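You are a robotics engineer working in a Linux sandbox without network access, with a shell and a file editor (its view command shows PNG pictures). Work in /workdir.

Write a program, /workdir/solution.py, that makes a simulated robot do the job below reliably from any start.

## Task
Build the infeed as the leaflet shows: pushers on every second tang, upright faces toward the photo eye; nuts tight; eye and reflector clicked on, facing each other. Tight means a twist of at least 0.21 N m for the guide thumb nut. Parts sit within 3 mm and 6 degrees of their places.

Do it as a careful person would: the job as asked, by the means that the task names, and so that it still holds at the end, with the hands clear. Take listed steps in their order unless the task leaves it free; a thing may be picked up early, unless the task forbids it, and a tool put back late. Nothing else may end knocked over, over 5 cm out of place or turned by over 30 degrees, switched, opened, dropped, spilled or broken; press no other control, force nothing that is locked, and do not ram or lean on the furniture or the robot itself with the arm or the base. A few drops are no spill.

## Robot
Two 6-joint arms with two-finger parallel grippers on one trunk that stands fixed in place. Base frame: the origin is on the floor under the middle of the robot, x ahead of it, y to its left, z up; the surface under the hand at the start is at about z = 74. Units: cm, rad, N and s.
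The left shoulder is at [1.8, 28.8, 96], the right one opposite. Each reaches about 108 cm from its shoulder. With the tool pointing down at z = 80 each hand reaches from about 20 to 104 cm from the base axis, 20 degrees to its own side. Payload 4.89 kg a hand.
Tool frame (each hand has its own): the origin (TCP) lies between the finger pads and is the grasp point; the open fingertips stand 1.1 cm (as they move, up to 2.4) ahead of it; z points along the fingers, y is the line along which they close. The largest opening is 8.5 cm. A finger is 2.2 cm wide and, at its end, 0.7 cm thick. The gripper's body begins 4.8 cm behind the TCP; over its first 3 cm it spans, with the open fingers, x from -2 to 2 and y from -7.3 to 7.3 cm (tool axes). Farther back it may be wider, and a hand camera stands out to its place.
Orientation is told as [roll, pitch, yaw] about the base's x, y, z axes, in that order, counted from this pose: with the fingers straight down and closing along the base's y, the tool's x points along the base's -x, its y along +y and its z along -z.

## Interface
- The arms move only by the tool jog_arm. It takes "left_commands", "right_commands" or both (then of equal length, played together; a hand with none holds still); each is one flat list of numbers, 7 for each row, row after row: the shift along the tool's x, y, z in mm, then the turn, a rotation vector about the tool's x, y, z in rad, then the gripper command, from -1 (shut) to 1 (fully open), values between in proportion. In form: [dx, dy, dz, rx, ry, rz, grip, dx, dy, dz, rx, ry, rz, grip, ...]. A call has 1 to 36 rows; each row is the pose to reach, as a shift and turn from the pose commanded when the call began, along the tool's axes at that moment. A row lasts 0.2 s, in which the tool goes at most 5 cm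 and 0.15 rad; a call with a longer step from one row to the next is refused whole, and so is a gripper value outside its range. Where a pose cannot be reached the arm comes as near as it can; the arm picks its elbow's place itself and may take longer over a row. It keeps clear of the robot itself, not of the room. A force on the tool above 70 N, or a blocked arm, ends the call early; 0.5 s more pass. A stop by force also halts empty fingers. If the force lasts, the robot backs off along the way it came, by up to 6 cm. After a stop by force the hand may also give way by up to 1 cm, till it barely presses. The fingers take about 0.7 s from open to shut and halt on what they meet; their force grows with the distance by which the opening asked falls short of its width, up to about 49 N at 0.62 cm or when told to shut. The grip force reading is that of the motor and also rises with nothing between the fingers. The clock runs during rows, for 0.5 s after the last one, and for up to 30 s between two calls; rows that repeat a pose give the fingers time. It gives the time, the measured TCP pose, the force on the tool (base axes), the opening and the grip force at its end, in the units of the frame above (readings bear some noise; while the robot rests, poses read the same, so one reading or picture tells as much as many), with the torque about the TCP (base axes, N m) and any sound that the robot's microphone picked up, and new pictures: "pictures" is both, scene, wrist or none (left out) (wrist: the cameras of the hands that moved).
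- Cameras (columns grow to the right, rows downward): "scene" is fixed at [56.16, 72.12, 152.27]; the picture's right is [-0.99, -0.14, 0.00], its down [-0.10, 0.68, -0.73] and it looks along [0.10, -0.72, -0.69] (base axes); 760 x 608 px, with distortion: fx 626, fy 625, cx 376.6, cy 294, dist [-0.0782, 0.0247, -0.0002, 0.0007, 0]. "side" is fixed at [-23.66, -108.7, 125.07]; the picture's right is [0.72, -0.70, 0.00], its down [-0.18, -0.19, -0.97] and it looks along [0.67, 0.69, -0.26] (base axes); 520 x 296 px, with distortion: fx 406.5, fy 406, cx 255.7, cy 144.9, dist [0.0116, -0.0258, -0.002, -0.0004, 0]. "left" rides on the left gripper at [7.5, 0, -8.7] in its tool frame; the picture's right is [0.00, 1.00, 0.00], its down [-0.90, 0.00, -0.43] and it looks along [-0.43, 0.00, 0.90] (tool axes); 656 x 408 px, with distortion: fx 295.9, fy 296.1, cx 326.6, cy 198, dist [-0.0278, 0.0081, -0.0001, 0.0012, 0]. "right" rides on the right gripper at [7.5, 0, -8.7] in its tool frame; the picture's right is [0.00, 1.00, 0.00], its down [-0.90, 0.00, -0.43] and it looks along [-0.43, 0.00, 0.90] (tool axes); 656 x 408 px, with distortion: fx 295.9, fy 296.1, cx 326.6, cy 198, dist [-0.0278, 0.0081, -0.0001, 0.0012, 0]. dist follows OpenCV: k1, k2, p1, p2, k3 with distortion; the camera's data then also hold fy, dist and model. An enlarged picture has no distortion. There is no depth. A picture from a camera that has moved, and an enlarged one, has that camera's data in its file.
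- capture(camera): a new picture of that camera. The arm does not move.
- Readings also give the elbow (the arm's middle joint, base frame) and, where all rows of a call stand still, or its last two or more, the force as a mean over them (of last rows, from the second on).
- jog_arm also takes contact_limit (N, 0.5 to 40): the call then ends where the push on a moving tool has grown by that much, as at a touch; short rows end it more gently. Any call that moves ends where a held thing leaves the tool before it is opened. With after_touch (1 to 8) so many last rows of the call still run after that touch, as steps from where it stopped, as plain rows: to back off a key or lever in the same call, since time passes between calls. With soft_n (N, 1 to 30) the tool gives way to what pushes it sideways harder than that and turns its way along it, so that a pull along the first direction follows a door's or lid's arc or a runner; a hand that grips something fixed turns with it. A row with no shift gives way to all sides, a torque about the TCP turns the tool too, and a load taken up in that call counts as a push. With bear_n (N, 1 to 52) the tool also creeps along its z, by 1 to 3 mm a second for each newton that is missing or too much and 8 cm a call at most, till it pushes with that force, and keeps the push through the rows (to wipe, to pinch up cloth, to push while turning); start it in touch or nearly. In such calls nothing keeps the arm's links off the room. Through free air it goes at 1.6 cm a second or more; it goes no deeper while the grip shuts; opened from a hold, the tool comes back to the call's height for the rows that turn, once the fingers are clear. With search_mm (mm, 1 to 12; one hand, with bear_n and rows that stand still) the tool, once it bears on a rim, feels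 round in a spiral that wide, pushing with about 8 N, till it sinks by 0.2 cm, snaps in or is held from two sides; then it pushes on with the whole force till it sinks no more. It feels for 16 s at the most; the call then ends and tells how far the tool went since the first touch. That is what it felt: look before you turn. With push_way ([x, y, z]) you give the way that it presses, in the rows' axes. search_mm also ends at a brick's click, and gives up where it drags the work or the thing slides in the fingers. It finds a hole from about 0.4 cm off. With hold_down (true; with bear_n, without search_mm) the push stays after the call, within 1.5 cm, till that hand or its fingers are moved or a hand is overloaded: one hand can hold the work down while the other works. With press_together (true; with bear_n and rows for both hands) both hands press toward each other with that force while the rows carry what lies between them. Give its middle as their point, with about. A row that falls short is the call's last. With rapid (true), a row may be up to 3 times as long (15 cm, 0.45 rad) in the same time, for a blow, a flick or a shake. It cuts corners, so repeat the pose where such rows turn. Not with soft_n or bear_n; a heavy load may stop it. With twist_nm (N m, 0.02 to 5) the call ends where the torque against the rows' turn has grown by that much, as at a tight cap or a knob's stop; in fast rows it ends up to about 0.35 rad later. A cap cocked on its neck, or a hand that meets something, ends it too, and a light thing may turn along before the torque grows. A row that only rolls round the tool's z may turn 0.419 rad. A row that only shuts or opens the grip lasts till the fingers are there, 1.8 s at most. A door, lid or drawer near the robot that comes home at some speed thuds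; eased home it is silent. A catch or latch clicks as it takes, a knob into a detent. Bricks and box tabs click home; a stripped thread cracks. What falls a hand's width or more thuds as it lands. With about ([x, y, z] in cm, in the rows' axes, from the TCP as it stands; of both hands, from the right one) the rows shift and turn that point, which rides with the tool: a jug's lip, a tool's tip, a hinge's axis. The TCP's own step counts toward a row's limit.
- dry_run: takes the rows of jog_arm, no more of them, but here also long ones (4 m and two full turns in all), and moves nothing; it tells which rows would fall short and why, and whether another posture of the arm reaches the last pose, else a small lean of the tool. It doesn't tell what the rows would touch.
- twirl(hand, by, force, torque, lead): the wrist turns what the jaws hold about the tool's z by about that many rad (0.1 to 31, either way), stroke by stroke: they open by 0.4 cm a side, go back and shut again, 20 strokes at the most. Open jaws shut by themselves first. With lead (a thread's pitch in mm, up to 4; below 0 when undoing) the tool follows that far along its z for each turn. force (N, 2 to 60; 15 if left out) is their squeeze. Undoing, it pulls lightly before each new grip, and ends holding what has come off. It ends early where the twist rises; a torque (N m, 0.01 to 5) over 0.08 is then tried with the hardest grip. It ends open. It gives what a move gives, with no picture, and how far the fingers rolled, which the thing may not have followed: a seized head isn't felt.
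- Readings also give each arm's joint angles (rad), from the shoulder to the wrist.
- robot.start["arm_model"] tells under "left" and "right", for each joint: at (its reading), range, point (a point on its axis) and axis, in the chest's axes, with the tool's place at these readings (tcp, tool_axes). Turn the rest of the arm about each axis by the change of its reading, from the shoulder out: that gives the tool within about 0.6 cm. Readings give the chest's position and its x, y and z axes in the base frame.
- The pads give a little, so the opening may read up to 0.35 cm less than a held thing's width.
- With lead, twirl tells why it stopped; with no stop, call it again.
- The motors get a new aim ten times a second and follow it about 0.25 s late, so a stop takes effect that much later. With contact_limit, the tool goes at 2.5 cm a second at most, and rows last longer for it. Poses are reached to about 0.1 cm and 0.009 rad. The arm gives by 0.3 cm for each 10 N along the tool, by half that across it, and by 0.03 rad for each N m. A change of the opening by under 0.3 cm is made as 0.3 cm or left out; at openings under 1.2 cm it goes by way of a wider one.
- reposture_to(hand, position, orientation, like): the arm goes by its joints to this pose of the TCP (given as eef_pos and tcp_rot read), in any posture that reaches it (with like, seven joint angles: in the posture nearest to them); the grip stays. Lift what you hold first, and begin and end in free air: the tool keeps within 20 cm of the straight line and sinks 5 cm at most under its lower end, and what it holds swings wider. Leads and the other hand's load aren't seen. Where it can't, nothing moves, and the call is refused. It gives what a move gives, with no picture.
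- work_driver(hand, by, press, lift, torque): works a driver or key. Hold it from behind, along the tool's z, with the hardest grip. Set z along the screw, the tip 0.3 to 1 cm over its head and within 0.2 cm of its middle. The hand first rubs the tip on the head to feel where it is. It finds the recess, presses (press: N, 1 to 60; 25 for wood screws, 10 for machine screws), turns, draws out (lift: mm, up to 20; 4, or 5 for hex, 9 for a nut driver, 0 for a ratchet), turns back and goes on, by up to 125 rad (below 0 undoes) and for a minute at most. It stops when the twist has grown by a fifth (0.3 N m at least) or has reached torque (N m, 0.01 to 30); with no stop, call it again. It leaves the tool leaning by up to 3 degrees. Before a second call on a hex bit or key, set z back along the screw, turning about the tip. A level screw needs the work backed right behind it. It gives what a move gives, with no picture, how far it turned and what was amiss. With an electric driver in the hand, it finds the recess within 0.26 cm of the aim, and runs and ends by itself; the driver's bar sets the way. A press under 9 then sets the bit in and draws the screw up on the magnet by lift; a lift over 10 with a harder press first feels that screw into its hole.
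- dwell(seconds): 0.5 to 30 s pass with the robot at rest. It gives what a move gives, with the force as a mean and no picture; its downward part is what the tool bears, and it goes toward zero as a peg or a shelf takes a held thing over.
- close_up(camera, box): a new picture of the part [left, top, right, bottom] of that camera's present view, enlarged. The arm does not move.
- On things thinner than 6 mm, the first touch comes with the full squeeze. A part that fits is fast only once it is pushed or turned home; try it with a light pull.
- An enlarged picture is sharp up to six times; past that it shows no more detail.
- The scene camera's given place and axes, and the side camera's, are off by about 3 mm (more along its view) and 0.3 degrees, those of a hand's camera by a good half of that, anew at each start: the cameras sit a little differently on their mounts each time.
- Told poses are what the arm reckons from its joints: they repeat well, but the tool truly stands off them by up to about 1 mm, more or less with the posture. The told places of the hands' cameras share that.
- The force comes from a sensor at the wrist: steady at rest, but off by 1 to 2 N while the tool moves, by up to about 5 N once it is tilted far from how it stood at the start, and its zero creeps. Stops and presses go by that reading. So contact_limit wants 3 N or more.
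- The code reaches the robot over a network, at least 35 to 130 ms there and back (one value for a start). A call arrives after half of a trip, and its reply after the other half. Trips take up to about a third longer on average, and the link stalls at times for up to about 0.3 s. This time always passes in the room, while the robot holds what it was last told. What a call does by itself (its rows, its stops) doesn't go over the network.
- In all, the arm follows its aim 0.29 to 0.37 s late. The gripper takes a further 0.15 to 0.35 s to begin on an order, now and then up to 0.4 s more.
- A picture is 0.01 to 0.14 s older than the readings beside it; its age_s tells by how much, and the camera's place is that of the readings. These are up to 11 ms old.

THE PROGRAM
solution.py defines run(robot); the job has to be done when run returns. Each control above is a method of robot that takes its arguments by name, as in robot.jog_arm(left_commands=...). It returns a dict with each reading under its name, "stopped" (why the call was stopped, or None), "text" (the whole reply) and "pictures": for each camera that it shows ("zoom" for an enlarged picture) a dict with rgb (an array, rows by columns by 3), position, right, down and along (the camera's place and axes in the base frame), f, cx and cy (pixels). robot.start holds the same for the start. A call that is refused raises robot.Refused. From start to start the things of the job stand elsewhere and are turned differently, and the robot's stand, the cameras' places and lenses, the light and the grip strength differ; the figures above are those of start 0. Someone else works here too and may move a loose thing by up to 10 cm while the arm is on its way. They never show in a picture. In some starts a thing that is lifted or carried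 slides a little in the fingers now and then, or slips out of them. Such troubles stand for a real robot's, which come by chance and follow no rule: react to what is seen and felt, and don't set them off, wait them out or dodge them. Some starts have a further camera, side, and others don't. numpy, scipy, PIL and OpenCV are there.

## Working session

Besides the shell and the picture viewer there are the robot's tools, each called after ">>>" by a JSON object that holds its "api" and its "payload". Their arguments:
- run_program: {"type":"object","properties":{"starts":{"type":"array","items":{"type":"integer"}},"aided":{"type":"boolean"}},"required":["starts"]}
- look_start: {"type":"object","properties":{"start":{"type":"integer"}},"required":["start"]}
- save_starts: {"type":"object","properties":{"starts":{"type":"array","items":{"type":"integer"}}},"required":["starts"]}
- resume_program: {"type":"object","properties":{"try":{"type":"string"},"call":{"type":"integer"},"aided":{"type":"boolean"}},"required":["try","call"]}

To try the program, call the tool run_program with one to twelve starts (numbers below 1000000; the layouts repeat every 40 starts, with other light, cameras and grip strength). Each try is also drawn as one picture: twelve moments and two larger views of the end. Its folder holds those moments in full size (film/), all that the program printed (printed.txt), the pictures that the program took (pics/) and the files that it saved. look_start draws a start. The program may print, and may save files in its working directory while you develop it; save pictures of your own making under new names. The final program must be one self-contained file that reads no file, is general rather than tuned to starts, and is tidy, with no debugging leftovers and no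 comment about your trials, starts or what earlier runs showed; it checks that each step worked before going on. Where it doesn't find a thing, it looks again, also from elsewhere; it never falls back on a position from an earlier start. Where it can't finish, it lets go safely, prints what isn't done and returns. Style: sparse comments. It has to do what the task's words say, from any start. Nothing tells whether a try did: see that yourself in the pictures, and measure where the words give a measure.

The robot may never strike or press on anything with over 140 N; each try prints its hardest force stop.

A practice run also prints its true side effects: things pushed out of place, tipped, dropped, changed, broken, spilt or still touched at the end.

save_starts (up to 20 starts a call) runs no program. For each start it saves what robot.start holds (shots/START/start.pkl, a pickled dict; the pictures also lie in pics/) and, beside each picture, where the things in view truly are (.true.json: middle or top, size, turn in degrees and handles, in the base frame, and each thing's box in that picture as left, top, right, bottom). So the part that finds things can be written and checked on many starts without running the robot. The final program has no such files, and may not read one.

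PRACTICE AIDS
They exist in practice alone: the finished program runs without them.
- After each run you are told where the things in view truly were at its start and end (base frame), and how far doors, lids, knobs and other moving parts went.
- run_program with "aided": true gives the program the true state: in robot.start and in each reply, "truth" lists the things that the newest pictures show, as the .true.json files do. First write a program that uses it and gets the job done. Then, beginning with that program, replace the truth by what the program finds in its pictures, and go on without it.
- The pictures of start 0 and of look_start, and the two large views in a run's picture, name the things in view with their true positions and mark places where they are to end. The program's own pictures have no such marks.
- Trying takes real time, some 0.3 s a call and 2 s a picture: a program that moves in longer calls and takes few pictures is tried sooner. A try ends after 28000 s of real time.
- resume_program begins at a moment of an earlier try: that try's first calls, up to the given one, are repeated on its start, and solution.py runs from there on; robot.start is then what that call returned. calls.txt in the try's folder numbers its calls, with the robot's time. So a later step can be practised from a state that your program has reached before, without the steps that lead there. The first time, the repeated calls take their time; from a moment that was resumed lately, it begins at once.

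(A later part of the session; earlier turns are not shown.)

```bash
cd /workdir && cat dev/f_scene.py
```

```text
# ---------------------------------------------------------------- finding things

class Part:
    def __init__(self, kind, T, score=0.0):
        self.kind, self.T, self.score = kind, T, score

    @property
    def body(self):
        return self.kind.shape, self.T

    @property
    def middle(self):
        return apply(self.T, self.kind.shape.middle)


def cover(view, bodies, grow=0):
    """The pixels that these shapes take up."""
    mask = np.zeros(view.size[::-1], np.uint8)
    for shape, T in bodies:
        to_camera = inv(view.T) @ T
        for solid in shape.solids:
            local = apply(to_camera, solid)
            if local[:, 2].min() > 0.5:
                cv2.fillConvexPoly(mask, cv2.convexHull(np.rint(view.pixels(local)).astype(np.int32)), 1)
    return cv2.dilate(mask, np.ones((2 * grow + 1,) * 2, np.uint8)) > 0


def has_paint(name, rgb, bench):
    """Tells the colours of the kit apart, relative to the colour of the bench."""
    relative = (rgb + 4) / (bench + 4)
    r, g, b = np.moveaxis(relative, -1, 0)
    most, least = np.maximum(np.maximum(r, g), b), np.minimum(np.minimum(r, g), b)
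    if name == "warm":
        return (r > 1.9 * g) & (r > 2.2 * b) & (r > 0.45)
    if name == "green":
        return (g > 1.5 * r) & (g > 1.3 * b) & (g > 0.2)
    if name == "blue":
        return (b > 2.0 * r) & (b > 1.25 * g) & (b > 0.3)
    if name == "pale":
        return (least > 1.3) & (most < 1.6 * least)
    if name == "brass":
        return (r > 2.2 * b) & (g > 1.5 * b) & (r > 1.05 * g) & (r < 2.1 * g) & (r > 0.45)
    return most < (0.6 if name == "black" else 1.1)


def disc(radius):
    return cv2.getStructuringElement(cv2.MORPH_ELLIPSE, (2 * int(radius) + 1,) * 2)


def best_place(views, inside, outside, places):
    """Of these (x, y, yaw), the one where the inside points look brightest against the outside points."""
    total = np.zeros(len(places))
    cos, sin = np.cos(places[:, 2:]), np.sin(places[:, 2:])
    points = np.vstack([inside, outside])
    world = np.stack([places[:, :1] + cos * points[:, 0] - sin * points[:, 1],
                      places[:, 1:2] + sin * points[:, 0] + cos * points[:, 1], 0 * cos + points[:, 2]], -1)
    for view in views:
        light = np.log(cv2.GaussianBlur(view.rgb.min(2), (0, 0), 1.5) + 20)
        light[cover(view, view.blockers, 3)] = np.nan
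        light[[0, -1]] = light[:, [0, -1]] = np.nan
        for i in range(0, len(places), 5000):
            values = view.sample(view.project(world[i:i + 5000]), light)
            total[i:i + 5000] += np.nansum(np.clip(values[:, :len(inside)] - values[:, len(inside):], -0.3, 0.7), 1)
    return places[total.argmax()]


class Evidence:
    """What each pixel of a picture says for or against a part of one sort that is not yet accounted for."""

    def __init__(self, scene, view, kind):
        self.view, self.eye, self.votes = view, view.T[:3, 3], {}
        rows, columns = np.arange(1, view.size[1], 3), np.arange(1, view.size[0], 3)
        ends = view.ground(grid_of(rows, columns)[:, ::-1], TABLE)
        bodies = view.blockers + scene.bodies(sure=True) + [(SURROUNDINGS, scene.conveyor)]
        entries = np.array([np.ones(len(ends))] + [shape.hits(T, self.eye, ends).min(0) for shape, T in bodies])

        def image(values):
            return cv2.resize(np.float32(values).reshape(len(rows), -1), view.size, interpolation=cv2.INTER_NEAREST)

        self.depth = cv2.erode(image(entries.min(0) * np.linalg.norm(ends - self.eye, axis=1)), disc(2))
        self.depth[[0, -1]] = self.depth[:, [0, -1]] = 0
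        paints = {CONVEYOR: ("pale", "dark", "brass"), **{kind.shape: kind.paints for kind in KIT}}
        rgb = cv2.GaussianBlur(view.rgb, (0, 0), 0.7)
        own = np.any([has_paint(paint, rgb, scene.bench) for paint in kind.paints], 0)
        for paint in kind.paints:
            shows = np.array([False] + [paint in paints.get(shape, [paint]) for shape, _ in bodies])
            known = cv2.dilate(image(shows[entries.argmin(0)] | ~scene.on_bench(ends)), disc(4)) > 0
            found = has_paint("black" if paint == "dark" else paint, rgb, scene.bench)
            weight = 0.5 if paint == "dark" else 1
            self.votes[paint] = np.float32(np.where(found, weight * ~known, np.where(own, -0.2, -1)))

    def patches(self, least, most):
        """The pixels of each coloured patch whose area lies between these, largest first."""
        view = self.view
        mask = np.any([votes == 1 for votes in self.votes.values()], 0)
        scale = view.focal[0] / (self.eye[2] - TABLE)
        labels, count = ndimage.label(cv2.morphologyEx(np.uint8(mask), cv2.MORPH_OPEN, disc(0.2 * scale)))
        patches = [np.argwhere(labels == i + 1)[:, ::-1] for i in range(count)]
        return sorted((pixels for pixels in patches if least < len(pixels) / scale ** 2 < most), key=len, reverse=True)

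    def weigh(self, paint, points, normals):
        """The votes on the faces that these points of many poses turn to the camera."""
        sight = np.float32(self.eye) - points
        distance = np.linalg.norm(sight, axis=-1)
        pixels = self.view.project(points)
        shown = np.maximum(np.sum(sight * normals, -1), 0) / distance * (distance < self.view.sample(pixels, self.depth) + 0.2)
        return np.sum(shown * self.view.sample(pixels, self.votes[paint]), -1)


def likely_poses(evidence, kind, pixels, level):
    """Poses in which a part explains a patch of the first picture and the other pictures too, best first.

    If `level`, only those in which it rests on the bench or on a flat top of the infeed.
    """
    shape, rng = kind.shape, np.random.default_rng(len(pixels))
    count, climbers, tries = 2000, 24 if level else 48, 20
    rests = Rotation.from_matrix([kind.lying(down, (0, 0), 0)[:3, :3] for down, _ in kind.rests])

    def heights(turns):
        return -(turns.as_matrix()[:, 2] @ (shape.corners - shape.middle).T).min(1)

    def merits(turns, middles):
        axes = np.swapaxes(turns.as_matrix(), 1, 2)
        middles[:, 2] = np.maximum(middles[:, 2], TABLE + heights(turns))
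        return sum(e.weigh(paint, middles[:, None] + (skin[:, :3] - shape.middle) @ axes, skin[:, 3:] @ axes)
                   for paint, skin in kind.skins.items() for e in evidence)

    def drawn(near):
        """Random poses on the rays through the patch, at heights near these."""
        z = rng.choice(near, count) + rng.normal(0, 0.4, count)
        a, b = (evidence[0].view.ground(rng.choice(pixels, count), z[:, None]) for _ in range(2))
        yaws = heading((a - b).T) if kind.long else rng.uniform(0, 2 * np.pi, count)
        turns = rests[rng.integers(len(rests), size=count)]
        if not level:
            pitches = rng.normal(0, 0.2, count) if kind.long else np.arcsin(rng.uniform(-1, 1, count))
            turns = Rotation.from_euler("xy", np.c_[rng.uniform(0, 2 * np.pi, count), pitches])
        turns = Rotation.from_rotvec(np.outer(yaws, Z)) * turns
        middles = evidence[0].view.ground([pixels.mean(0)] * count, z[:, None]) + rng.normal(0, 0.3, (count, 3))
        middles += turns.apply(X) * rng.normal(0, 4 * kind.long, (count, 1))
        if level:
            levels = heights(turns)[:, None] + TABLE + np.array([0, DECK, DECK + 1.19, DECK + 1.56])
            middles[:, 2] = levels[np.arange(count), np.abs(levels - z[:, None]).argmin(1)]
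        best = np.argsort(-merits(turns, middles))[:climbers]
        return turns[best], middles[best]

    turns, middles = drawn(drawn(TABLE + np.arange(0.5, 10, 0.5))[1][:, 2])
    parent = np.repeat(np.arange(climbers), tries)
    for spread in np.geomspace(1.2 if kind.long else 0.7, 0.06, 12 if level else 20):
        steps = spread * rng.normal(size=(len(parent), 6)) * (rng.random((len(parent), 6)) < 0.5)
        steps[::tries] = 0
        if level:
            middles = middles[parent] + steps[:, :3] * [1, 1, 0]
            turns = Rotation.from_rotvec(steps[:, 3:] * Z / shape.radius) * turns[parent]
        else:
            middles = middles[parent] + turns[parent].apply(steps[:, :3])
            turns = turns[parent] * Rotation.from_rotvec(steps[:, 3:] / shape.levers)
        merit = merits(turns, middles).reshape(climbers, tries)
        best = merit.argmax(1) + tries * np.arange(climbers)
        turns, middles = turns[best], middles[best]
    merit, poses = merit.max(1), []
    for i in np.argsort(-merit)[:np.sum(merit > max(0.6 * merit.max(), 3))]:
        T = kind.plain(pose(middles[i], turns[i].as_matrix()) @ pose(-shape.middle))
        if all(np.abs(apply(T - U, shape.corners)).max() > 0.6 for U in poses):
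            poses.append(T)
    return poses


class Scene:
    """Where the conveyor, the leaflet and the parts are."""

    def __init__(self):
        self.conveyor = self.leaflet = self.bench = None
        self.loose, self.built = [], []

    def bodies(self, without=None, sure=False, away_from=None):
        fixed = [(shape, T) for shape, T in ((CONVEYOR, self.conveyor), (LEAFLET, self.leaflet)) if T is not None]
        loose = [part for part in self.loose if (not sure or part.score > 0.88 or part.kind.long)
                 and (away_from is None or np.linalg.norm((part.middle - away_from)[:2]) > 2.2)]
        return fixed + [part.body for part in loose + self.built if part is not without]

    def on_bench(self, points, margin=0.0):
        local = apply(inv(self.conveyor), points)
        return (np.abs(local[..., 0] - 1.7) < 65 - margin) & (np.abs(local[..., 1] - 8.2) < 35 - margin)

    def find_conveyor(self, views):
        pairs = [((x, s * a), (x, s * b)) for x in np.linspace(-13, 14, 7) for s in (1, -1)
                 for a, b in ((2, 0.6), (5.2, 6.9))]
        pairs += [((a, y), (b, y)) for y in (-5, -2.2, 2.2, 5) for a, b in ((-13.6, -15.4), (14.2, 18.8))]
        pairs += [((14.0, y), (16.4, y)) for y in (-4, 4)] * 3
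        inside, outside = (np.c_[side, np.full(len(side), TABLE + DECK)] for side in np.swapaxes(pairs, 0, 1))
        place = best_place(views, inside, outside, grid_of(np.arange(58, 98, 0.8), np.arange(-30, 42, 0.8),
                                                           np.arange(-0.15, 0.16, 0.075) - np.pi / 2))
        place = best_place(views, inside, outside, place + grid_of(np.arange(-1, 1.1, 0.25), np.arange(-3, 3.1, 0.25),
                                                                   np.arange(-0.06, 0.07, 0.02)))
        T = pose((*place[:2], TABLE + DECK), rot(Z * place[2]))
        T, score, _ = fit(views, CONVEYOR, T, (0.6, 1.2, 0, 0, 0, 0.03))
        self.conveyor = T if score > 0.4 else None
        return self.conveyor is not None

    def find_leaflet(self, views):
        pairs = [((x, 1.0), (x, -1.5)) for x in np.linspace(-20, 20, 11)]
        pairs += [((s * 20.2, up), (s * 22.5, up)) for up in (1, 3, 6, 10, 15) for s in (1, -1)]
        inside, outside = (np.c_[side[:, 0], side[:, 1] * 0.48 - 9.4, side[:, 1] * 0.88 + TABLE]
                           for side in np.swapaxes(pairs, 0, 1))
        around = grid_of(np.arange(16, 38, 0.8), np.arange(-16, 20, 1.0), np.arange(-0.28, 0.29, 0.035))
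        place = best_place(views, inside, outside, around + [*self.conveyor[:2, 3], heading(self.conveyor[:, 0])])
        T = pose((*place[:2], TABLE), rot(Z * place[2]))
        self.leaflet = fit(views, LEAFLET, T, (0.8, 0.8, 0, 0, 0, 0.03), self.bodies())[0]

    def open_bench(self, view, bodies, grow=2):
        """The pixels that show the bench or something not yet known on it."""
        columns, rows = np.arange(0, view.size[0] + 7, 8), np.arange(0, view.size[1] + 7, 8)
        local = apply(inv(self.conveyor), view.ground(grid_of(rows, columns)[:, ::-1], TABLE + 1))
        depth = np.minimum(64.3 - np.abs(local[:, 0] - 1.7), 35 - np.abs(local[:, 1] - 8)).reshape(len(rows), -1)
        pixels = grid_of(np.arange(view.size[1]), np.arange(view.size[0]))[:, ::-1].reshape(*view.size[::-1], 2)
        inside = view.sample(pixels / 8, np.clip(depth, -20, 20).astype(np.float32)) > 0
        return inside & ~cover(view, view.blockers, 4) & ~cover(view, bodies, grow)

    def colours(self, view, part, others):
        """For rays that should meet the coloured faces of a part: whether the picture has that colour there."""
        shape, eye = part.kind.shape, view.T[:3, 3]
        steps = np.linspace(-0.9, 0.9, 7)
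        inner = apply(part.T, shape.middle + grid_of(steps, steps, steps) * np.ptp(shape.corners, axis=0) / 2)
        entries = shape.hits(part.T, eye, inner)
        met = np.isfinite(entries.min(0)) & np.isin(entries.argmin(0), part.kind.painted)
        points = eye + (inner[met] - eye) * (entries.min(0)[met, None] - 0.005)
        points = points[view.sees(points, others)]
        if not len(points):
            return np.zeros(0, bool)
        rgb = view.sample(view.project(points)[None])[0]
        matches = has_paint(part.kind.paint, rgb, self.bench)
        relative = rgb / self.bench
        glare = (relative.min(1) > 0.75) & (relative.min(1) + relative.max(1) > 2.3)
        return matches[matches | ~glare]

    def nearest_views(self, views, part, others, share=0.25):
        spots = apply(part.T, part.kind.shape.corners * 0.5 + part.kind.shape.middle * 0.5)
        if part.kind.long:
            spots = apply(part.T, part.kind.shape.points[::9])
        views = [view for view in views if view.sees(spots, others).mean() > share]
        return sorted(views, key=lambda view: np.linalg.norm(view.T[:3, 3] - part.middle) / view.focal[0])[:4]

    def settle(self, views, part, reach, others):
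        """Fits a part by sliding and turning it where it lies."""
        kind = part.kind
        turn = 0 if kind.turned and abs(part.T[2, 2]) > 0.99 else min(reach / kind.shape.radius, 0.25)
        return self.rated(views, kind, *fit(views, kind.shape, part.T, (reach, reach, 0, 0, 0, turn), others), others)

    def rated(self, views, kind, T, score, count, others):
        """The part as fitted. Its score is 0 unless edges and colour bear it out."""
        found = Part(kind, T)
        if count > 0.1 * len(kind.shape.points):
            matches = np.concatenate([self.colours(view, found, others) for view in views])
            share = (matches.sum() + 8) / (len(matches) + 10)
            if score > 0.4 and share > (0.3 if kind is GUIDE else 0.7):
                found.score = score + 0.3 * share
        return found

    def reconsider(self, views, part, others):
        """Of all the ways in which a part may lie at its spot, the one that fits the pictures best."""
        kind, pixel = part.kind, views[-1].project(part.middle)
        bearing = heading(part.T[:, 2 if abs(part.T[2, 2]) < 0.7 else 0])
        found = [part]
        for (down, _), quarter in itertools.product(kind.rests, range(4)):
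            T = kind.lying(down, (0, 0), 0)
            place = views[-1].ground([pixel], apply(T, kind.shape.middle)[2])[0]
            T = kind.lying(down, place, bearing - heading(T[:, 2 if abs(T[2, 2]) < 0.7 else 0]) + quarter * np.pi / 2)
            found.append(self.settle(views, Part(kind, T), 0.6, others))
        return max(found, key=lambda other: other.score + 0.02 * (other is part))

    def admit(self, part):
        """Lists a part unless a better one takes up its place, or the kit has enough better ones."""
        rivals = [other for other in self.loose if np.linalg.norm(other.middle - part.middle) < 1.8]
        if part.score > max([0.6] + [other.score for other in rivals]):
            self.loose = [other for other in self.loose if other not in rivals] + [part]
            ranked = sorted((other for other in self.loose if other.kind is part.kind), key=lambda other: -other.score)
            for other in ranked[KIT[part.kind] - sum(other.kind is part.kind for other in self.built):]:
                self.loose.remove(other)

    def locate(self, views, kind, pixels):
        """Lists the part that makes a patch in the first view, however it lies."""
        others, evidence = self.bodies(sure=True), [Evidence(self, view, kind) for view in views]
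        found = [self.settle(views, Part(kind, T), 0.4, others) for T in likely_poses(evidence, kind, pixels, True)[:10]]
        if max([0] + [part.score for part in found]) < 1:
            for T in likely_poses(evidence, kind, pixels, False)[:20]:
                T, score, count = polish(views, kind.shape, T, others)
                found.append(self.rated(views, kind, kind.plain(T), score - 0.04, count, others))
        for part in found:
            if part.score > 0.78 and part.score == max(other.score for other in found):
                self.admit(part)

    def guesses(self, view, kind, blob, free, rests):
        """Poses of a small part that fill a blob of its colour, best first."""
        rows, columns = np.nonzero(blob)
        centre = np.array([columns.mean(), rows.mean()])
        pad = int(4 * view.focal[0] / np.linalg.norm(view.ground([centre], TABLE)[0] - view.T[:3, 3]))
        corner = np.maximum(centre.astype(int) - pad, 0)
        window = np.s_[corner[1]:int(centre[1]) + pad, corner[0]:int(centre[0]) + pad]
        found = []
        for down, _ in rests:
            for yaw in np.arange(1 if kind.turned and abs(down[2]) > 0.99 else 24) * np.pi / 12:
                height, aim = apply(kind.lying(down, (0, 0), yaw), kind.shape.middle)[2], centre
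                for _ in range(3):
                    T = kind.lying(down, view.ground([aim], height)[0], yaw)
                    shown = np.zeros(free[window].shape, np.uint8)
                    for i in kind.painted:
                        outline = np.rint((view.project(apply(T, kind.shape.solids[i])) - corner) * 4)
                        cv2.fillConvexPoly(shown, cv2.convexHull(outline.astype(np.int32)), 1, shift=2)
                    shown = (shown > 0) & free[window]
                    if not shown.any():
                        break
                    aim = aim + centre - corner - np.argwhere(shown).mean(0)[::-1]
                else:
                    found.append((np.sum(shown & blob[window]) / np.sum(shown | blob[window]), T))
        return [T for overlap, T in sorted(found, key=lambda guess: -guess[0]) if overlap > 0.55]

    def blobs(self, views, paint):
        """Patches of a colour that a small part on the bench might make, largest first."""
        found = []
        for view in views:
            free = ~cover(view, view.blockers, 4) & ~cover(view, self.bodies(sure=True), 1)
            mask = has_paint(paint, cv2.GaussianBlur(view.rgb, (0, 0), 0.7), self.bench) & free
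            scale = view.focal[0] / (view.T[2, 3] - TABLE)
            mask = cv2.morphologyEx(mask.astype(np.uint8), cv2.MORPH_OPEN, disc(0.2 * scale))
            count, labels, stats, centres = cv2.connectedComponentsWithStats(mask)
            for i in range(1, count):
                spot = view.ground([centres[i]], TABLE + 2)[0]
                ray = spot - view.T[:3, 3]
                area = stats[i, 4] * (ray @ view.T[:3, 2]) ** 3 / np.linalg.norm(ray) / view.focal[0] ** 2
                if 1.2 < area < 22 and self.on_bench(spot, -3):
                    found.append((stats[i, 4], view, labels == i, free, spot))
        return [blob[1:] for blob in sorted(found, key=lambda blob: -blob[0])]

    def find_small(self, views, paint, kinds):
        for view, blob, free, spot in self.blobs(views, paint):
            for kind in kinds:
                if np.sum(blob & cover(view, self.bodies(sure=True))) > 0.5 * blob.sum():
                    break
                tried = []
                for T in self.guesses(view, kind, blob, free, kind.rests[:1 + (kind is EYE)]):
                    if len(tried) < 4 and all(np.linalg.norm(rotvec(inv(T) @ U)) > 0.4 for U in tried):
                        tried.append(T)
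                        others = self.bodies(away_from=spot)
                        near = self.nearest_views(views, Part(kind, T), others)
                        self.admit(self.settle(near, Part(kind, T), 0.35, others))

    def find_nuts(self, views):
        """An upright nut shows a black hole in an even, dark ring."""
        cell = 0.15
        xs, ys = np.arange(-29, 36, cell) + self.conveyor[0, 3], np.arange(-68, 65, cell) + self.conveyor[1, 3]
        plane = grid_of(xs, ys, [TABLE + 3.2]).reshape(len(xs), len(ys), 3)
        ring = disc(7) - np.pad(disc(4), 3)
        spots = []
        for view in views:
            grey = (view.rgb / self.bench).mean(2).astype(np.float32)
            grey[cover(view, view.blockers, 4) | cover(view, self.bodies(sure=True))] = 9
            grey[[0, -1]] = grey[:, [0, -1]] = 9
            level = np.log(cv2.GaussianBlur(view.sample(view.project(plane), grey), (0, 0), 0.7) + 0.05)
            depth = (cv2.erode(level, ring) - level) * (cv2.dilate(level, ring) < 0.3)
            peaks = np.argwhere((depth > 0.3) & (depth >= cv2.dilate(depth, disc(8))))
            spots += [(depth[i, j], plane[i, j]) for i, j in peaks]
        tried = []
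        for _, spot in sorted(spots, key=lambda spot: -spot[0])[:30]:
            if all(np.linalg.norm(spot - other) > 0.8 for other in tried):
                tried.append(spot)
                part, others = Part(NUT, NUT.lying(-Z, spot, 0)), self.bodies(away_from=spot)
                self.admit(self.settle(self.nearest_views(views, part, others), part, 0.3, others))

    def find_long(self, views, kind):
        cell = 0.4
        xs, ys = np.arange(-30, 46, cell) + self.conveyor[0, 3], np.arange(-70, 70, cell) + self.conveyor[1, 3]
        ground = grid_of(xs, ys, [TABLE + 1.0]).reshape(len(xs), len(ys), 3)
        votes, looks = np.zeros((2, len(xs), len(ys)), np.float32)
        for view in views:
            free = self.open_bench(view, self.bodies())
            free[[0, -1]] = free[:, [0, -1]] = False
            pixels = view.project(ground)
            looks += view.sample(pixels, free.astype(np.float32))
            votes += view.sample(pixels, (free & has_paint(kind.paint, view.rgb, self.bench)).astype(np.float32))
        evidence = (votes - 0.3 * looks) / np.maximum(looks, 1)
        half_width = np.ptp(kind.shape.corners[:, 1]) / 2
        offsets = grid_of(np.arange(-40, 41) * cell, np.arange(-40, 41) * cell).reshape(81, 81, 2)
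        yaws = np.arange(60) * np.pi / 60
        for _ in range(4):
            if np.sum(evidence > 0.2) * cell ** 2 < 15 or not self.lacks(kind):
                return
            scores = []
            for yaw in yaws:
                along, across = np.abs(np.moveaxis(offsets @ rot(Z * yaw)[:2, :2], -1, 0))
                inside = (along < 13.5) & (across < half_width)
                rim = (along < 15) & (across < half_width + 0.8) & ~inside
                scores.append(cv2.filter2D(evidence, -1, ((inside - 0.6 * rim) / inside.sum()).astype(np.float32)))
            k, i, j = np.unravel_index(np.argmax(scores), (len(yaws), len(xs), len(ys)))
            if scores[k][i, j] < 0.17:
                return
            others = self.bodies()
            for flip in (0, np.pi)[:3 - len(kind.twins)]:
                part = Part(kind, kind.lying(-Z, ground[i, j], yaws[k] + flip))
                self.admit(self.settle(self.nearest_views(views, part, others), part, 1.5, others))
            along, across = np.abs(np.moveaxis((ground - ground[i, j]) @ rot(Z * yaws[k]), -1, 0))[:2]
            evidence[(along < 14.5) & (across < half_width + 0.7)] = 0

    def lacks(self, kind):
        return sum(part.kind is kind and part.score > 0.72 for part in self.loose + self.built) < KIT[kind]

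    def review(self, views):
        """Refits the loose parts in sight, and forgets those that are not there."""
        bare = [view.rgb[self.open_bench(view, self.bodies())][::7] for view in views]
        if sum(map(len, bare)) > 500:
            self.bench = np.median(np.vstack(bare), 0)
        for part in list(self.loose):
            others = self.bodies(part)
            near = self.nearest_views(views, part, others, 0.7)
            if near:
                self.loose.remove(part)
                self.admit(self.settle(near, part, 0.4, others))

    def observe(self, views):
        """Brings the list of loose parts up to date with wide pictures."""
        self.review(views)
        self.find_small(views, "blue", [EYE])
        self.find_small(views, "warm", [PUSHER, REFLECTOR])
        self.find_long(views, STRIP)
        self.find_long(views, GUIDE)
        self.find_nuts(views)
```

```bash
cd /workdir && cat dev/h_plan.py dev/z_debug.py dev/y_inject.py
```

```text
# ---------------------------------------------------------------- planning grasps

SAFE = TABLE + DECK + 6.2
STAGING_COST = 3.0


class Room:
    """Boxes round all that must not be hit."""

    def __init__(self, bodies):
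        self.frames = np.concatenate([T @ shape.frames for shape, T in bodies])
        self.halves = np.concatenate([shape.halves for shape, _ in bodies])
        self.extents = np.einsum("nij,nj->ni", np.abs(self.frames[:, :3, :3]), self.halves)

    def clearance(self, shape, T, enough=1.0):
        """A lower bound on the distance to a shape; negative where they overlap."""
        frames = T @ shape.frames
        extents = np.einsum("nij,nj->ni", np.abs(frames[:, :3, :3]), shape.halves)
        apart = self.frames[None, :, :3, 3] - frames[:, None, :3, 3]
        i, j = np.nonzero(np.all(np.abs(apart) < extents[:, None] + self.extents + enough, 2))
        if not len(i):
            return enough
        mine, theirs = frames[i, :3, :3].swapaxes(1, 2), self.frames[j, :3, :3].swapaxes(1, 2)
        crossed = unit(np.cross(mine[:, :, None], theirs[:, None]).reshape(-1, 9, 3))
        axes = np.concatenate([mine, theirs, crossed], 1)
        gaps = (np.abs(axes @ apart[i, j, :, None]) - np.abs(axes @ mine.swapaxes(1, 2)) @ shape.halves[i, :, None]
                - np.abs(axes @ theirs.swapaxes(1, 2)) @ self.halves[j, :, None])[..., 0]
        gaps[np.linalg.norm(axes, axis=2) < 0.9] = -np.inf
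        return min(gaps.max(1).min(), enough)


class Grasps:
    """All poses of the tool, in a part's frame, that hold that sort of part."""

    def __init__(self, kind):
        own, found = Room([(kind.shape, np.eye(4))]), []
        slight = [0, 4, -4, 8, -8, 13, -13, 18, -18, 24, -24, 30, -30, 38, -38]
        turns = np.radians(slight if kind.long else [*slight, *np.arange(45, 316, 7.5)])
        sizes = (0.9, 4, 7, 10, 12) if kind.long else (0.6,) if kind.turned else (0.6, 1.1)
        offsets = [0, *sizes, *-np.array(sizes)]
        spins = np.arange(12) * np.pi / 12 if kind.turned else [0]
        for rank, (closing, width, point, depth) in enumerate(kind.grips):
            for turn, offset, less in itertools.product(turns, offsets, (0, 0.3, 0.6)):
                along = rot(closing * turn) @ (-Z if abs(closing[2]) < 0.5 else X)
                across = np.cross(closing, along)
                tip = point + offset * (X if kind.long else across) + along * (depth - less)
                G = pose(tip - along * finger_reach(width), np.column_stack([across, closing, along]))
                shallow = less > 2 * abs(np.sin(turn)) + 0.35 * (not kind.long)
                if not shallow and own.clearance(gripper_shape(round(width + 0.3, 1)), G) > 0.05:
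                    cost = 0.8 * rank + 1.5 * less + (0.3 if kind.long else 1.5) * abs(offset)
                    found += [(pose(turn=rot(Z * spin)) @ G @ flip, width, cost, abs(offset) < 1 - 0.9 * kind.turned)
                              for spin in spins for flip in (np.eye(4), HALF_TURN)]
        self.frames, self.widths, self.costs, self.central = map(np.array, zip(*found))


GRASPS = {kind: Grasps(kind) for kind in KIT}


def backed(T, by):
    return shifted(T, -by * T[:3, 2])


class Stop:
    """A pose of a part at which an arm takes or leaves it, with the cost of each grasp there.

    At the edge of the arm's reach a long part may be held rolled about its length,
    and in a tight corner a small one may be taken askew.
    """

    def __init__(self, planner, T, final=False, slides=(np.zeros(3),), roll=0.0, skew=0.0):
        self.planner, self.T, self.final, self.slides, self.tried = planner, T, final, slides, {}
        self.twist = {"roll": roll, "skew": skew}
        kind, grasps = planner.kind, planner.grasps
        centre = pose(apply(T, kind.grips[0][2] if not final else kind.shape.middle * Z))
        turn = pose(2.2 * abs(roll) * Z, rot(T[:3, 0] * roll + Z * skew))
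        self.held, self.slack = centre @ turn @ inv(centre) @ T, 1.8 * abs(skew)
        if final and kind is STRIP:
            self.held[2, 3] += 1.25
        self.tools = self.held @ grasps.frames
        lean = np.arccos(np.clip(-self.tools[:, 2, 2], -1, 1))
        slant = np.maximum(np.abs(self.tools[:, 2, 1]) - abs(roll), 0)
        usable = (lean < (0.15 if kind.turned else 0.45)) & grasps.central & (slant < 0.1) if final else lean < 1.0
        self.costs = np.full((len(planner.arms), len(lean)), np.inf)
        for costs, arm in zip(self.costs, planner.arms):
            spare = np.minimum(*(arm.kin.spare(pose(up * Z) @ self.tools[usable]) for up in (0, 3)))
            cost = (6 if final else 2) * lean[usable] + 0.3 * np.maximum(2.5 - spare, 0) + 25 * abs(roll) + 4 * slant[usable]
            costs[usable] = np.where(spare > 0.4, cost, np.inf)

    def access(self, i):
        """The extra cost, the opening and the level slide with which grasp i gets in and out here, if it does."""
        if i not in self.tried:
            self.tried[i] = self.find_access(self.tools[i], self.planner.grasps.widths[i])
        return self.tried[i]

    def find_access(self, tool, width):
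        width += self.slack
        things, closed = self.planner.things, gripper_shape(round(width, 1))
        if self.planner.bench.clearance(closed, tool) < 0.12 or things.clearance(closed, tool) < 0.2:
            return None
        choices = []
        for extra in (1.6, 1.0, 0.6):
            room = min(things.clearance(gripper_shape(round(width + extra, 1)), backed(tool, by))
                       for by in (0, 1, 2.5, 5, 8))
            choices.append((min(room, extra / 2), width + extra))
            if room >= extra / 2:
                break
        margin, opening = max(choices)
        for slide in self.slides if margin > 0.08 else ():
            if all(things.clearance(closed, shifted(tool, slide + up * Z)) > 0.1 for up in (0.3, 1.5, 3, 6)):
                return 3 * max(0.6 - margin, 0) + 0.3 * np.linalg.norm(slide), opening, slide
        return None


class Move:
    """One arm carrying one part from one stop to another."""

    def __init__(self, planner, arm, index, pick, place, cost):
        self.arm, self.part, self.index, self.pick, self.place, self.cost = arm, planner.part, index, pick, place, cost
        self.width, self.grasp = planner.grasps.widths[index], planner.grasps.frames[index]
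        _, self.opening, self.slide = pick.access(index)
        _, self.release, _ = place.access(index)
        self.H = None


class Planner:
    """Finds the cheapest way to bring a part to one of its places, by way of the bench if need be."""

    def __init__(self, scene, arms, part, goals=(), bodies=None):
        self.scene, self.arms, self.part, self.kind = scene, arms, part, part.kind
        self.grasps = GRASPS[self.kind]
        self.things = Room((bodies or scene.bodies(part)) + [(SURROUNDINGS, scene.conveyor)])
        self.bench = Room([(BENCH, scene.conveyor)])
        self.pick = Stop(self, part.T, slides=self.slides(part.T))
        twins = [pose(turn=rot(Z * k * np.pi / 2)) for k in range(4)] if self.kind.turned else self.kind.twins
        rolls = (0, 0.06, -0.06, 0.12, -0.12) if self.kind.long else (0,)
        self.goals = [Stop(self, goal @ twin, True, roll=roll) for goal in goals for twin in twins for roll in rolls]

    def slides(self, T):
        """Level shifts after which a part lying at T can be lifted; none if it sits on a tang, stud or peg."""
        def room(way, up):
            return self.things.clearance(self.kind.shape, shifted(T, way + up * Z))

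        ups, start = np.arange(0.3, 7, 0.8), min(room(0, 0.3), 0.15) - 0.02
        if start < -0.25 and all(room(0, up) > start - 0.3 for up in ups):
            return [np.zeros(3)]
        ways = [np.zeros(3)] + [rot(Z * k * np.pi / 4)[0] * length for length in (0.6, 1.2, 2, 3) for k in range(8)]
        free = (way for way in ways if all(room(way * t, 0.3) > start for t in (0.3, 0.6))
                and all(room(way, up) > min(start, 0.1) for up in ups))
        return list(itertools.islice(free, 4)) or ways[:1]

    def cheapest(self, pick, places, bound=np.inf):
        least = np.array([self.grasps.costs + pick.costs + place.costs for place in places])
        best = None
        for index in np.argsort(least, axis=None)[:np.sum(least < bound)]:
            p, a, i = np.unravel_index(index, least.shape)
            if least[p, a, i] >= bound:
                break
            if pick.access(i) and places[p].access(i):
                cost = least[p, a, i] + pick.access(i)[0] + places[p].access(i)[0]
                if cost < bound:
                    best, bound = Move(self, self.arms[a], i, pick, places[p], cost), cost
        return best

    def direct(self):
        return self.cheapest(self.pick, self.goals)

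    def renewed(self, move):
        """The same move for the scene as it is known now, if it still works."""
        pick = Stop(self, self.part.T, slides=self.pick.slides, **move.pick.twist)
        place = Stop(self, move.place.T, move.place.final, **move.place.twist)
        spoilt = not place.final and self.things.clearance(self.kind.shape, place.T) < 0.5
        if not spoilt and move.arm.kin.spare(pick.tools[move.index]) > 0.1 and all(
                stop.access(move.index) for stop in (pick, place)):
            return Move(self, move.arm, move.index, pick, place, move.cost)
        return None

    def spots(self):
        """Places on the bench to set the part down, the roomiest and nearest first."""
        places = apply(self.scene.conveyor, grid_of(np.arange(-45, 46, 3.0), np.arange(-22, 15, 3.0), [-DECK]))
        post = Shape(1.0).box((-1, 1), (-1, 1), (0.1, 4), weight=0).done()
        room = np.array([self.things.clearance(post, pose(place), 8.0) for place in places])
        reach = np.array([[np.linalg.norm((place - arm.kin.base)[:2]) for arm in self.arms] for place in places])
        costs = 0.15 * (8 - room) + 0.1 * np.maximum(reach.max(1) - 86, 0) + 0.01 * np.abs(places[:, 1] - self.part.T[1, 3])
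        costs += sum(0.25 * ~self.scene.on_bench(places, margin) for margin in (6, 9, 12))
        return [(costs[k], places[k]) for k in np.argsort(costs) if room[k] > 2]

    def rests_at(self, spot, turns):
        """The stops at a spot on the bench that leave the part so many turns from upright, with their costs."""
        downs = [down for down, count in self.kind.rests if count == turns]
        for down, yaw in itertools.product(downs, np.arange(12) * np.pi / 6):
            T = self.kind.lying(down, spot, yaw)
            room = self.things.clearance(self.kind.shape, T, 2.5)
            if room > 1 and self.scene.on_bench(apply(T, self.kind.shape.corners), 1.0).all():
                yield 0.5 * (2.5 - room), Stop(self, T)

    def staged(self, pick, turns):
        """A move to the bench from where the part can be built in, or else be stood up."""
        if not self.cheapest(pick, [pick]):
            return None
        best, bound, since = None, np.inf, 0
        for extra, spot in self.spots()[:60 if self.kind.long else 20]:
            onward = [stop for _, stop in self.rests_at(spot, turns - 1)] if turns else self.goals
            for cost, between in self.rests_at(spot, turns) if onward else ():
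                cost += extra + STAGING_COST
                first = self.cheapest(pick, [between], bound - cost)
                second = first and self.cheapest(between, onward, bound - cost - first.cost)
                if second:
                    first.cost += cost + second.cost
                    best, bound = first, first.cost
            since += best is not None
            if since > (12 if self.kind.long else 5):
                break
        return best

    def best(self):
        move = self.direct()
        if move and move.cost < STAGING_COST:
            return move
        move = min(filter(None, [move, self.staged(self.pick, 0)]), key=lambda move: move.cost, default=None)
        if not move and self.kind.rest(self.part.T)[1]:
            move = self.staged(self.pick, 1)
        for angle in (0.12, -0.12, 0.22, -0.22, 0.33, -0.33, 0.5, -0.5) if self.kind not in (STRIP, NUT) else ():
            if not move:
                twist = {"roll" if self.kind is GUIDE else "skew": angle}
                move = self.staged(Stop(self, self.part.T, slides=self.pick.slides, **twist),
                                   min(self.kind.rest(self.part.T)[1], 1))
        return move


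def places_for(kind, conveyor):
    if kind is PUSHER:
        local = [pose((k * TANG_PITCH, 0, -0.22)) for k in (-3, -1, 1, 3)]
    elif kind in (STRIP, GUIDE):
        local = [side @ pose((0, -STUD[1], 1.19 * (kind is GUIDE))) for side in (HALF_TURN, np.eye(4))]
    elif kind is NUT:
        local = [pose((i * STUD[0], j * STUD[1], 1.56)) for i, j in SIGNS]
    else:
        side = 1 if kind is EYE else -1
        local = [pose((PEG[0], side * PEG[1], 1.26), rot(-side * Z * np.pi / 2))]
    return [conveyor @ T for T in local]




# ================= dev-only hooks
import pickle, time, os, sys
cv2.setNumThreads(1)
np.set_printoptions(precision=2, suppress=True, linewidth=200)
_out = open('log.txt', 'w'); _print = print; _pk = open('log.pkl', 'wb')
def print(*a):
    _print(*a, file=_out, flush=True)
    if str(a[0]).startswith(('Trying', 'Not done', 'real')): _print(*[str(b)[:130].replace('stopped in row', 'row').split('; the comm')[0] for b in a])
LOG = {"views": 0, "n": 0}
def dump(*a): pickle.dump(a, _pk); _pk.flush()
def _name(s): return next((k.name for k in KIT if k.shape is s), 'conveyor' if s is CONVEYOR else 'leaflet')
_view = Arm.view
def view(self, *a, **k):
    v = _view(self, *a, **k); LOG['n'] += 1; v.id = LOG['views']; LOG['views'] += 1; v.gap = round(min(self.gap, OPEN), 1); v.hand = self.hand
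    d = dict(v.__dict__); d['rgb'] = cv2.imencode('.png', d['rgb'].astype(np.uint8))[1]; d['blockers'] = [(v.gap, T) for _, T in v.blockers]
    dump('view', d); return v
Arm.view = view
_call = Arm.call
def call(self, control, aim=None, **k):
    r = _call(self, control, aim, **k); LOG['n'] += 1
    extra = [l for l in r['text'].split('\n') if not l.startswith(('left_', 'right_', 'time_s', 'chest')) and l.strip() and 'joints allow' not in l]
    opts = {a: b for a, b in k.items() if not a.endswith('commands')}
    if r['stopped'] or control != 'jog_arm' or 'bear_n' in k or extra:
        print(f"   #{LOG['n']} {control} {opts} tcp {self.tool[:3, 3]} F {np.array(self.read('force'))} gap {self.gap} stopped={r['stopped']!r} {' | '.join(extra)[:420]}")
    return r
Arm.call = call
_grip = Arm.grip
def grip(self, o):
    _grip(self, o); print(f"   #{LOG['n']} grip {o:.1f} -> gap {self.gap} {self.read('finger_force')} F {np.array(self.read('force'))}")
Arm.grip = grip
_fit = fit
def fit(views, shape, T, freedom, others=(), frame=None):
    r = _fit(views, shape, T, freedom, others, frame)
    who = sys._getframe(1).f_code.co_name
    if who == 'settle': who = sys._getframe(2).f_code.co_name
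    if who not in ('observe', 'review', 'locate', 'reconsider', '<listcomp>', 'calibrate') and not who.startswith('find_'):
        F = pose(apply(T, shape.middle)) if frame is None else frame
        D = inv(F) @ r[0] @ inv(T) @ F
        print(f"     fit {who} {_name(shape)} v{[v.id for v in views]} d{D[:3, 3]} r{np.degrees(rotvec(D)).round(1)} s{r[1]:.2f} n{r[2]}")
        dump('fit', (who, _name(shape), [v.id for v in views], T, r[0], r[1], frame, [(_name(s), U) for s, U in others]))
    return r
def _scene(s):
    P = lambda ps: [(p.kind.name, p.T, p.score) for p in ps]
    return dict(conveyor=s.conveyor, leaflet=s.leaflet, bench=s.bench, loose=P(s.loose), built=P(s.built))
def _state(job):
    return dict(_scene(job.scene), corr=[a.correction for a in job.arms], mount=[a.mount for a in job.arms], aim=[a.aim for a in job.arms], opening=[a.opening for a in job.arms], busy=[a in job.busy for a in job.arms])
_locate = Scene.locate
def locate(self, views, kind, pixels):
    before = list(self.loose); st = _scene(self); t = time.process_time()
    _locate(self, views, kind, pixels)
    new = [p for p in self.loose if p not in before]
    dump('locate', ([v.id for v in views], kind.name, pixels, st, [p.T for p in new]))
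    print(f"   #{LOG['n']} LOCATE {kind.name} v{[v.id for v in views]} {time.process_time() - t:.0f}s", *[f"{p.middle} down {-p.T[2, :3]} s{p.score:.2f}" for p in new])
Scene.locate = locate
_search = Job.search
def search(self, kind):
    dump('state', LOG['n'], _state(self)); print(f"   #{LOG['n']} SEARCH {kind.name} from view {LOG['views']}"); _search(self, kind)
Job.search = search
_next = Job.next_move
def next_move(self, kind):
    dump('state', LOG['n'], _state(self)); t = time.process_time(); m = _next(self, kind)
    if not m: print(f"#{LOG['n']} NOPLAN {kind.name} {time.process_time() - t:.0f}s", *[f"{p.middle} down {-p.T[2, :3]}" for p in self.scene.loose if p.kind is kind])
    return m
Job.next_move = next_move
_carry = Job.carry_out
def carry_out(self, m):
    lean = lambda T: int(round(np.degrees(np.arccos(min(-T[2, 2], 1)))))
    print(f"#{LOG['n']} t{time.time() - LOG['t0']:.0f} MOVE {m.part.kind.name} {m.arm.hand} {m.part.middle} s{m.part.score:.2f} -> {m.place.T[:3, 3]} {'final' if m.place.final else 'staging'} w{m.width} open{m.opening:.1f} lean {lean(m.pick.tools[m.index])},{lean(m.place.tools[m.index])} slide {m.slide} cost {m.cost:.1f}")
    return _carry(self, m)
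Job.carry_out = carry_out
_run = run
def run(robot):
    LOG['t0'] = time.time()
    try:
        _run(robot)
    finally:
        import resource
        print('real time', round(time.time() - LOG['t0']), 'cpu', round(time.process_time()), 'MB', resource.getrusage(0).ru_maxrss // 1024)
_recover = Job.recover
def recover(self, move):
    print(f"   #{LOG['n']} RECOVER tcp {move.arm.tool[:3, 3]} conveyor {self.scene.conveyor[:3, 3]}")
    return _recover(self, move)
Job.recover = recover


# ================= dev-only: drops parts on purpose to practise finding them
_bring = Job.bring
_rng = np.random.default_rng(int(time.time()) + os.getpid())
LOG['drops'] = {}
def bring(self, move):
    _bring(self, move)
    kind, arm = move.part.kind, move.arm
    done = sum(p.kind is kind for p in self.scene.built)
    key = (kind, done, move.place.final)
    if key not in LOG['drops'] and (move.place.final or kind in (EYE, REFLECTOR)):
        LOG['drops'][key] = 1
        if move.place.final:
            back = unit((move.pick.T - move.place.T)[:3, 3] * [1, 1, 0]) * _rng.uniform(0, 9)
            goal = pose(arm.aim[:3, 3] + back, rot(Z * _rng.normal(0, 0.25)) @ arm.aim[:3, :3])
            self.fly(arm, goal, (kind.shape, move.H))
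        arm.grip(arm.gap + 0.6); arm.opening = 0
        raise Trouble(f"INJECTED {kind.name}")
Job.bring = bring
def screw_down(self, move, seat):
    move.arm.call("twirl", hand=move.arm.hand, by=4, force=20, torque=NUT_TORQUE, lead=THREAD_PITCH)
    self.let_go(move.arm, move.release)
    move.place.T = shifted(move.place.T, 0.8 * Z)
Job.screw_down = screw_down
_fit_all = Job.fit_all
def fit_all(self, kind):
    try: _fit_all(self, kind)
    except Stuck as e: print('Not done', e)
Job.fit_all = fit_all
_p2 = print
def print(*a):
    if 'INJECTED' in str(a): _print(*a, file=_out, flush=True)
    else: _p2(*a)
```

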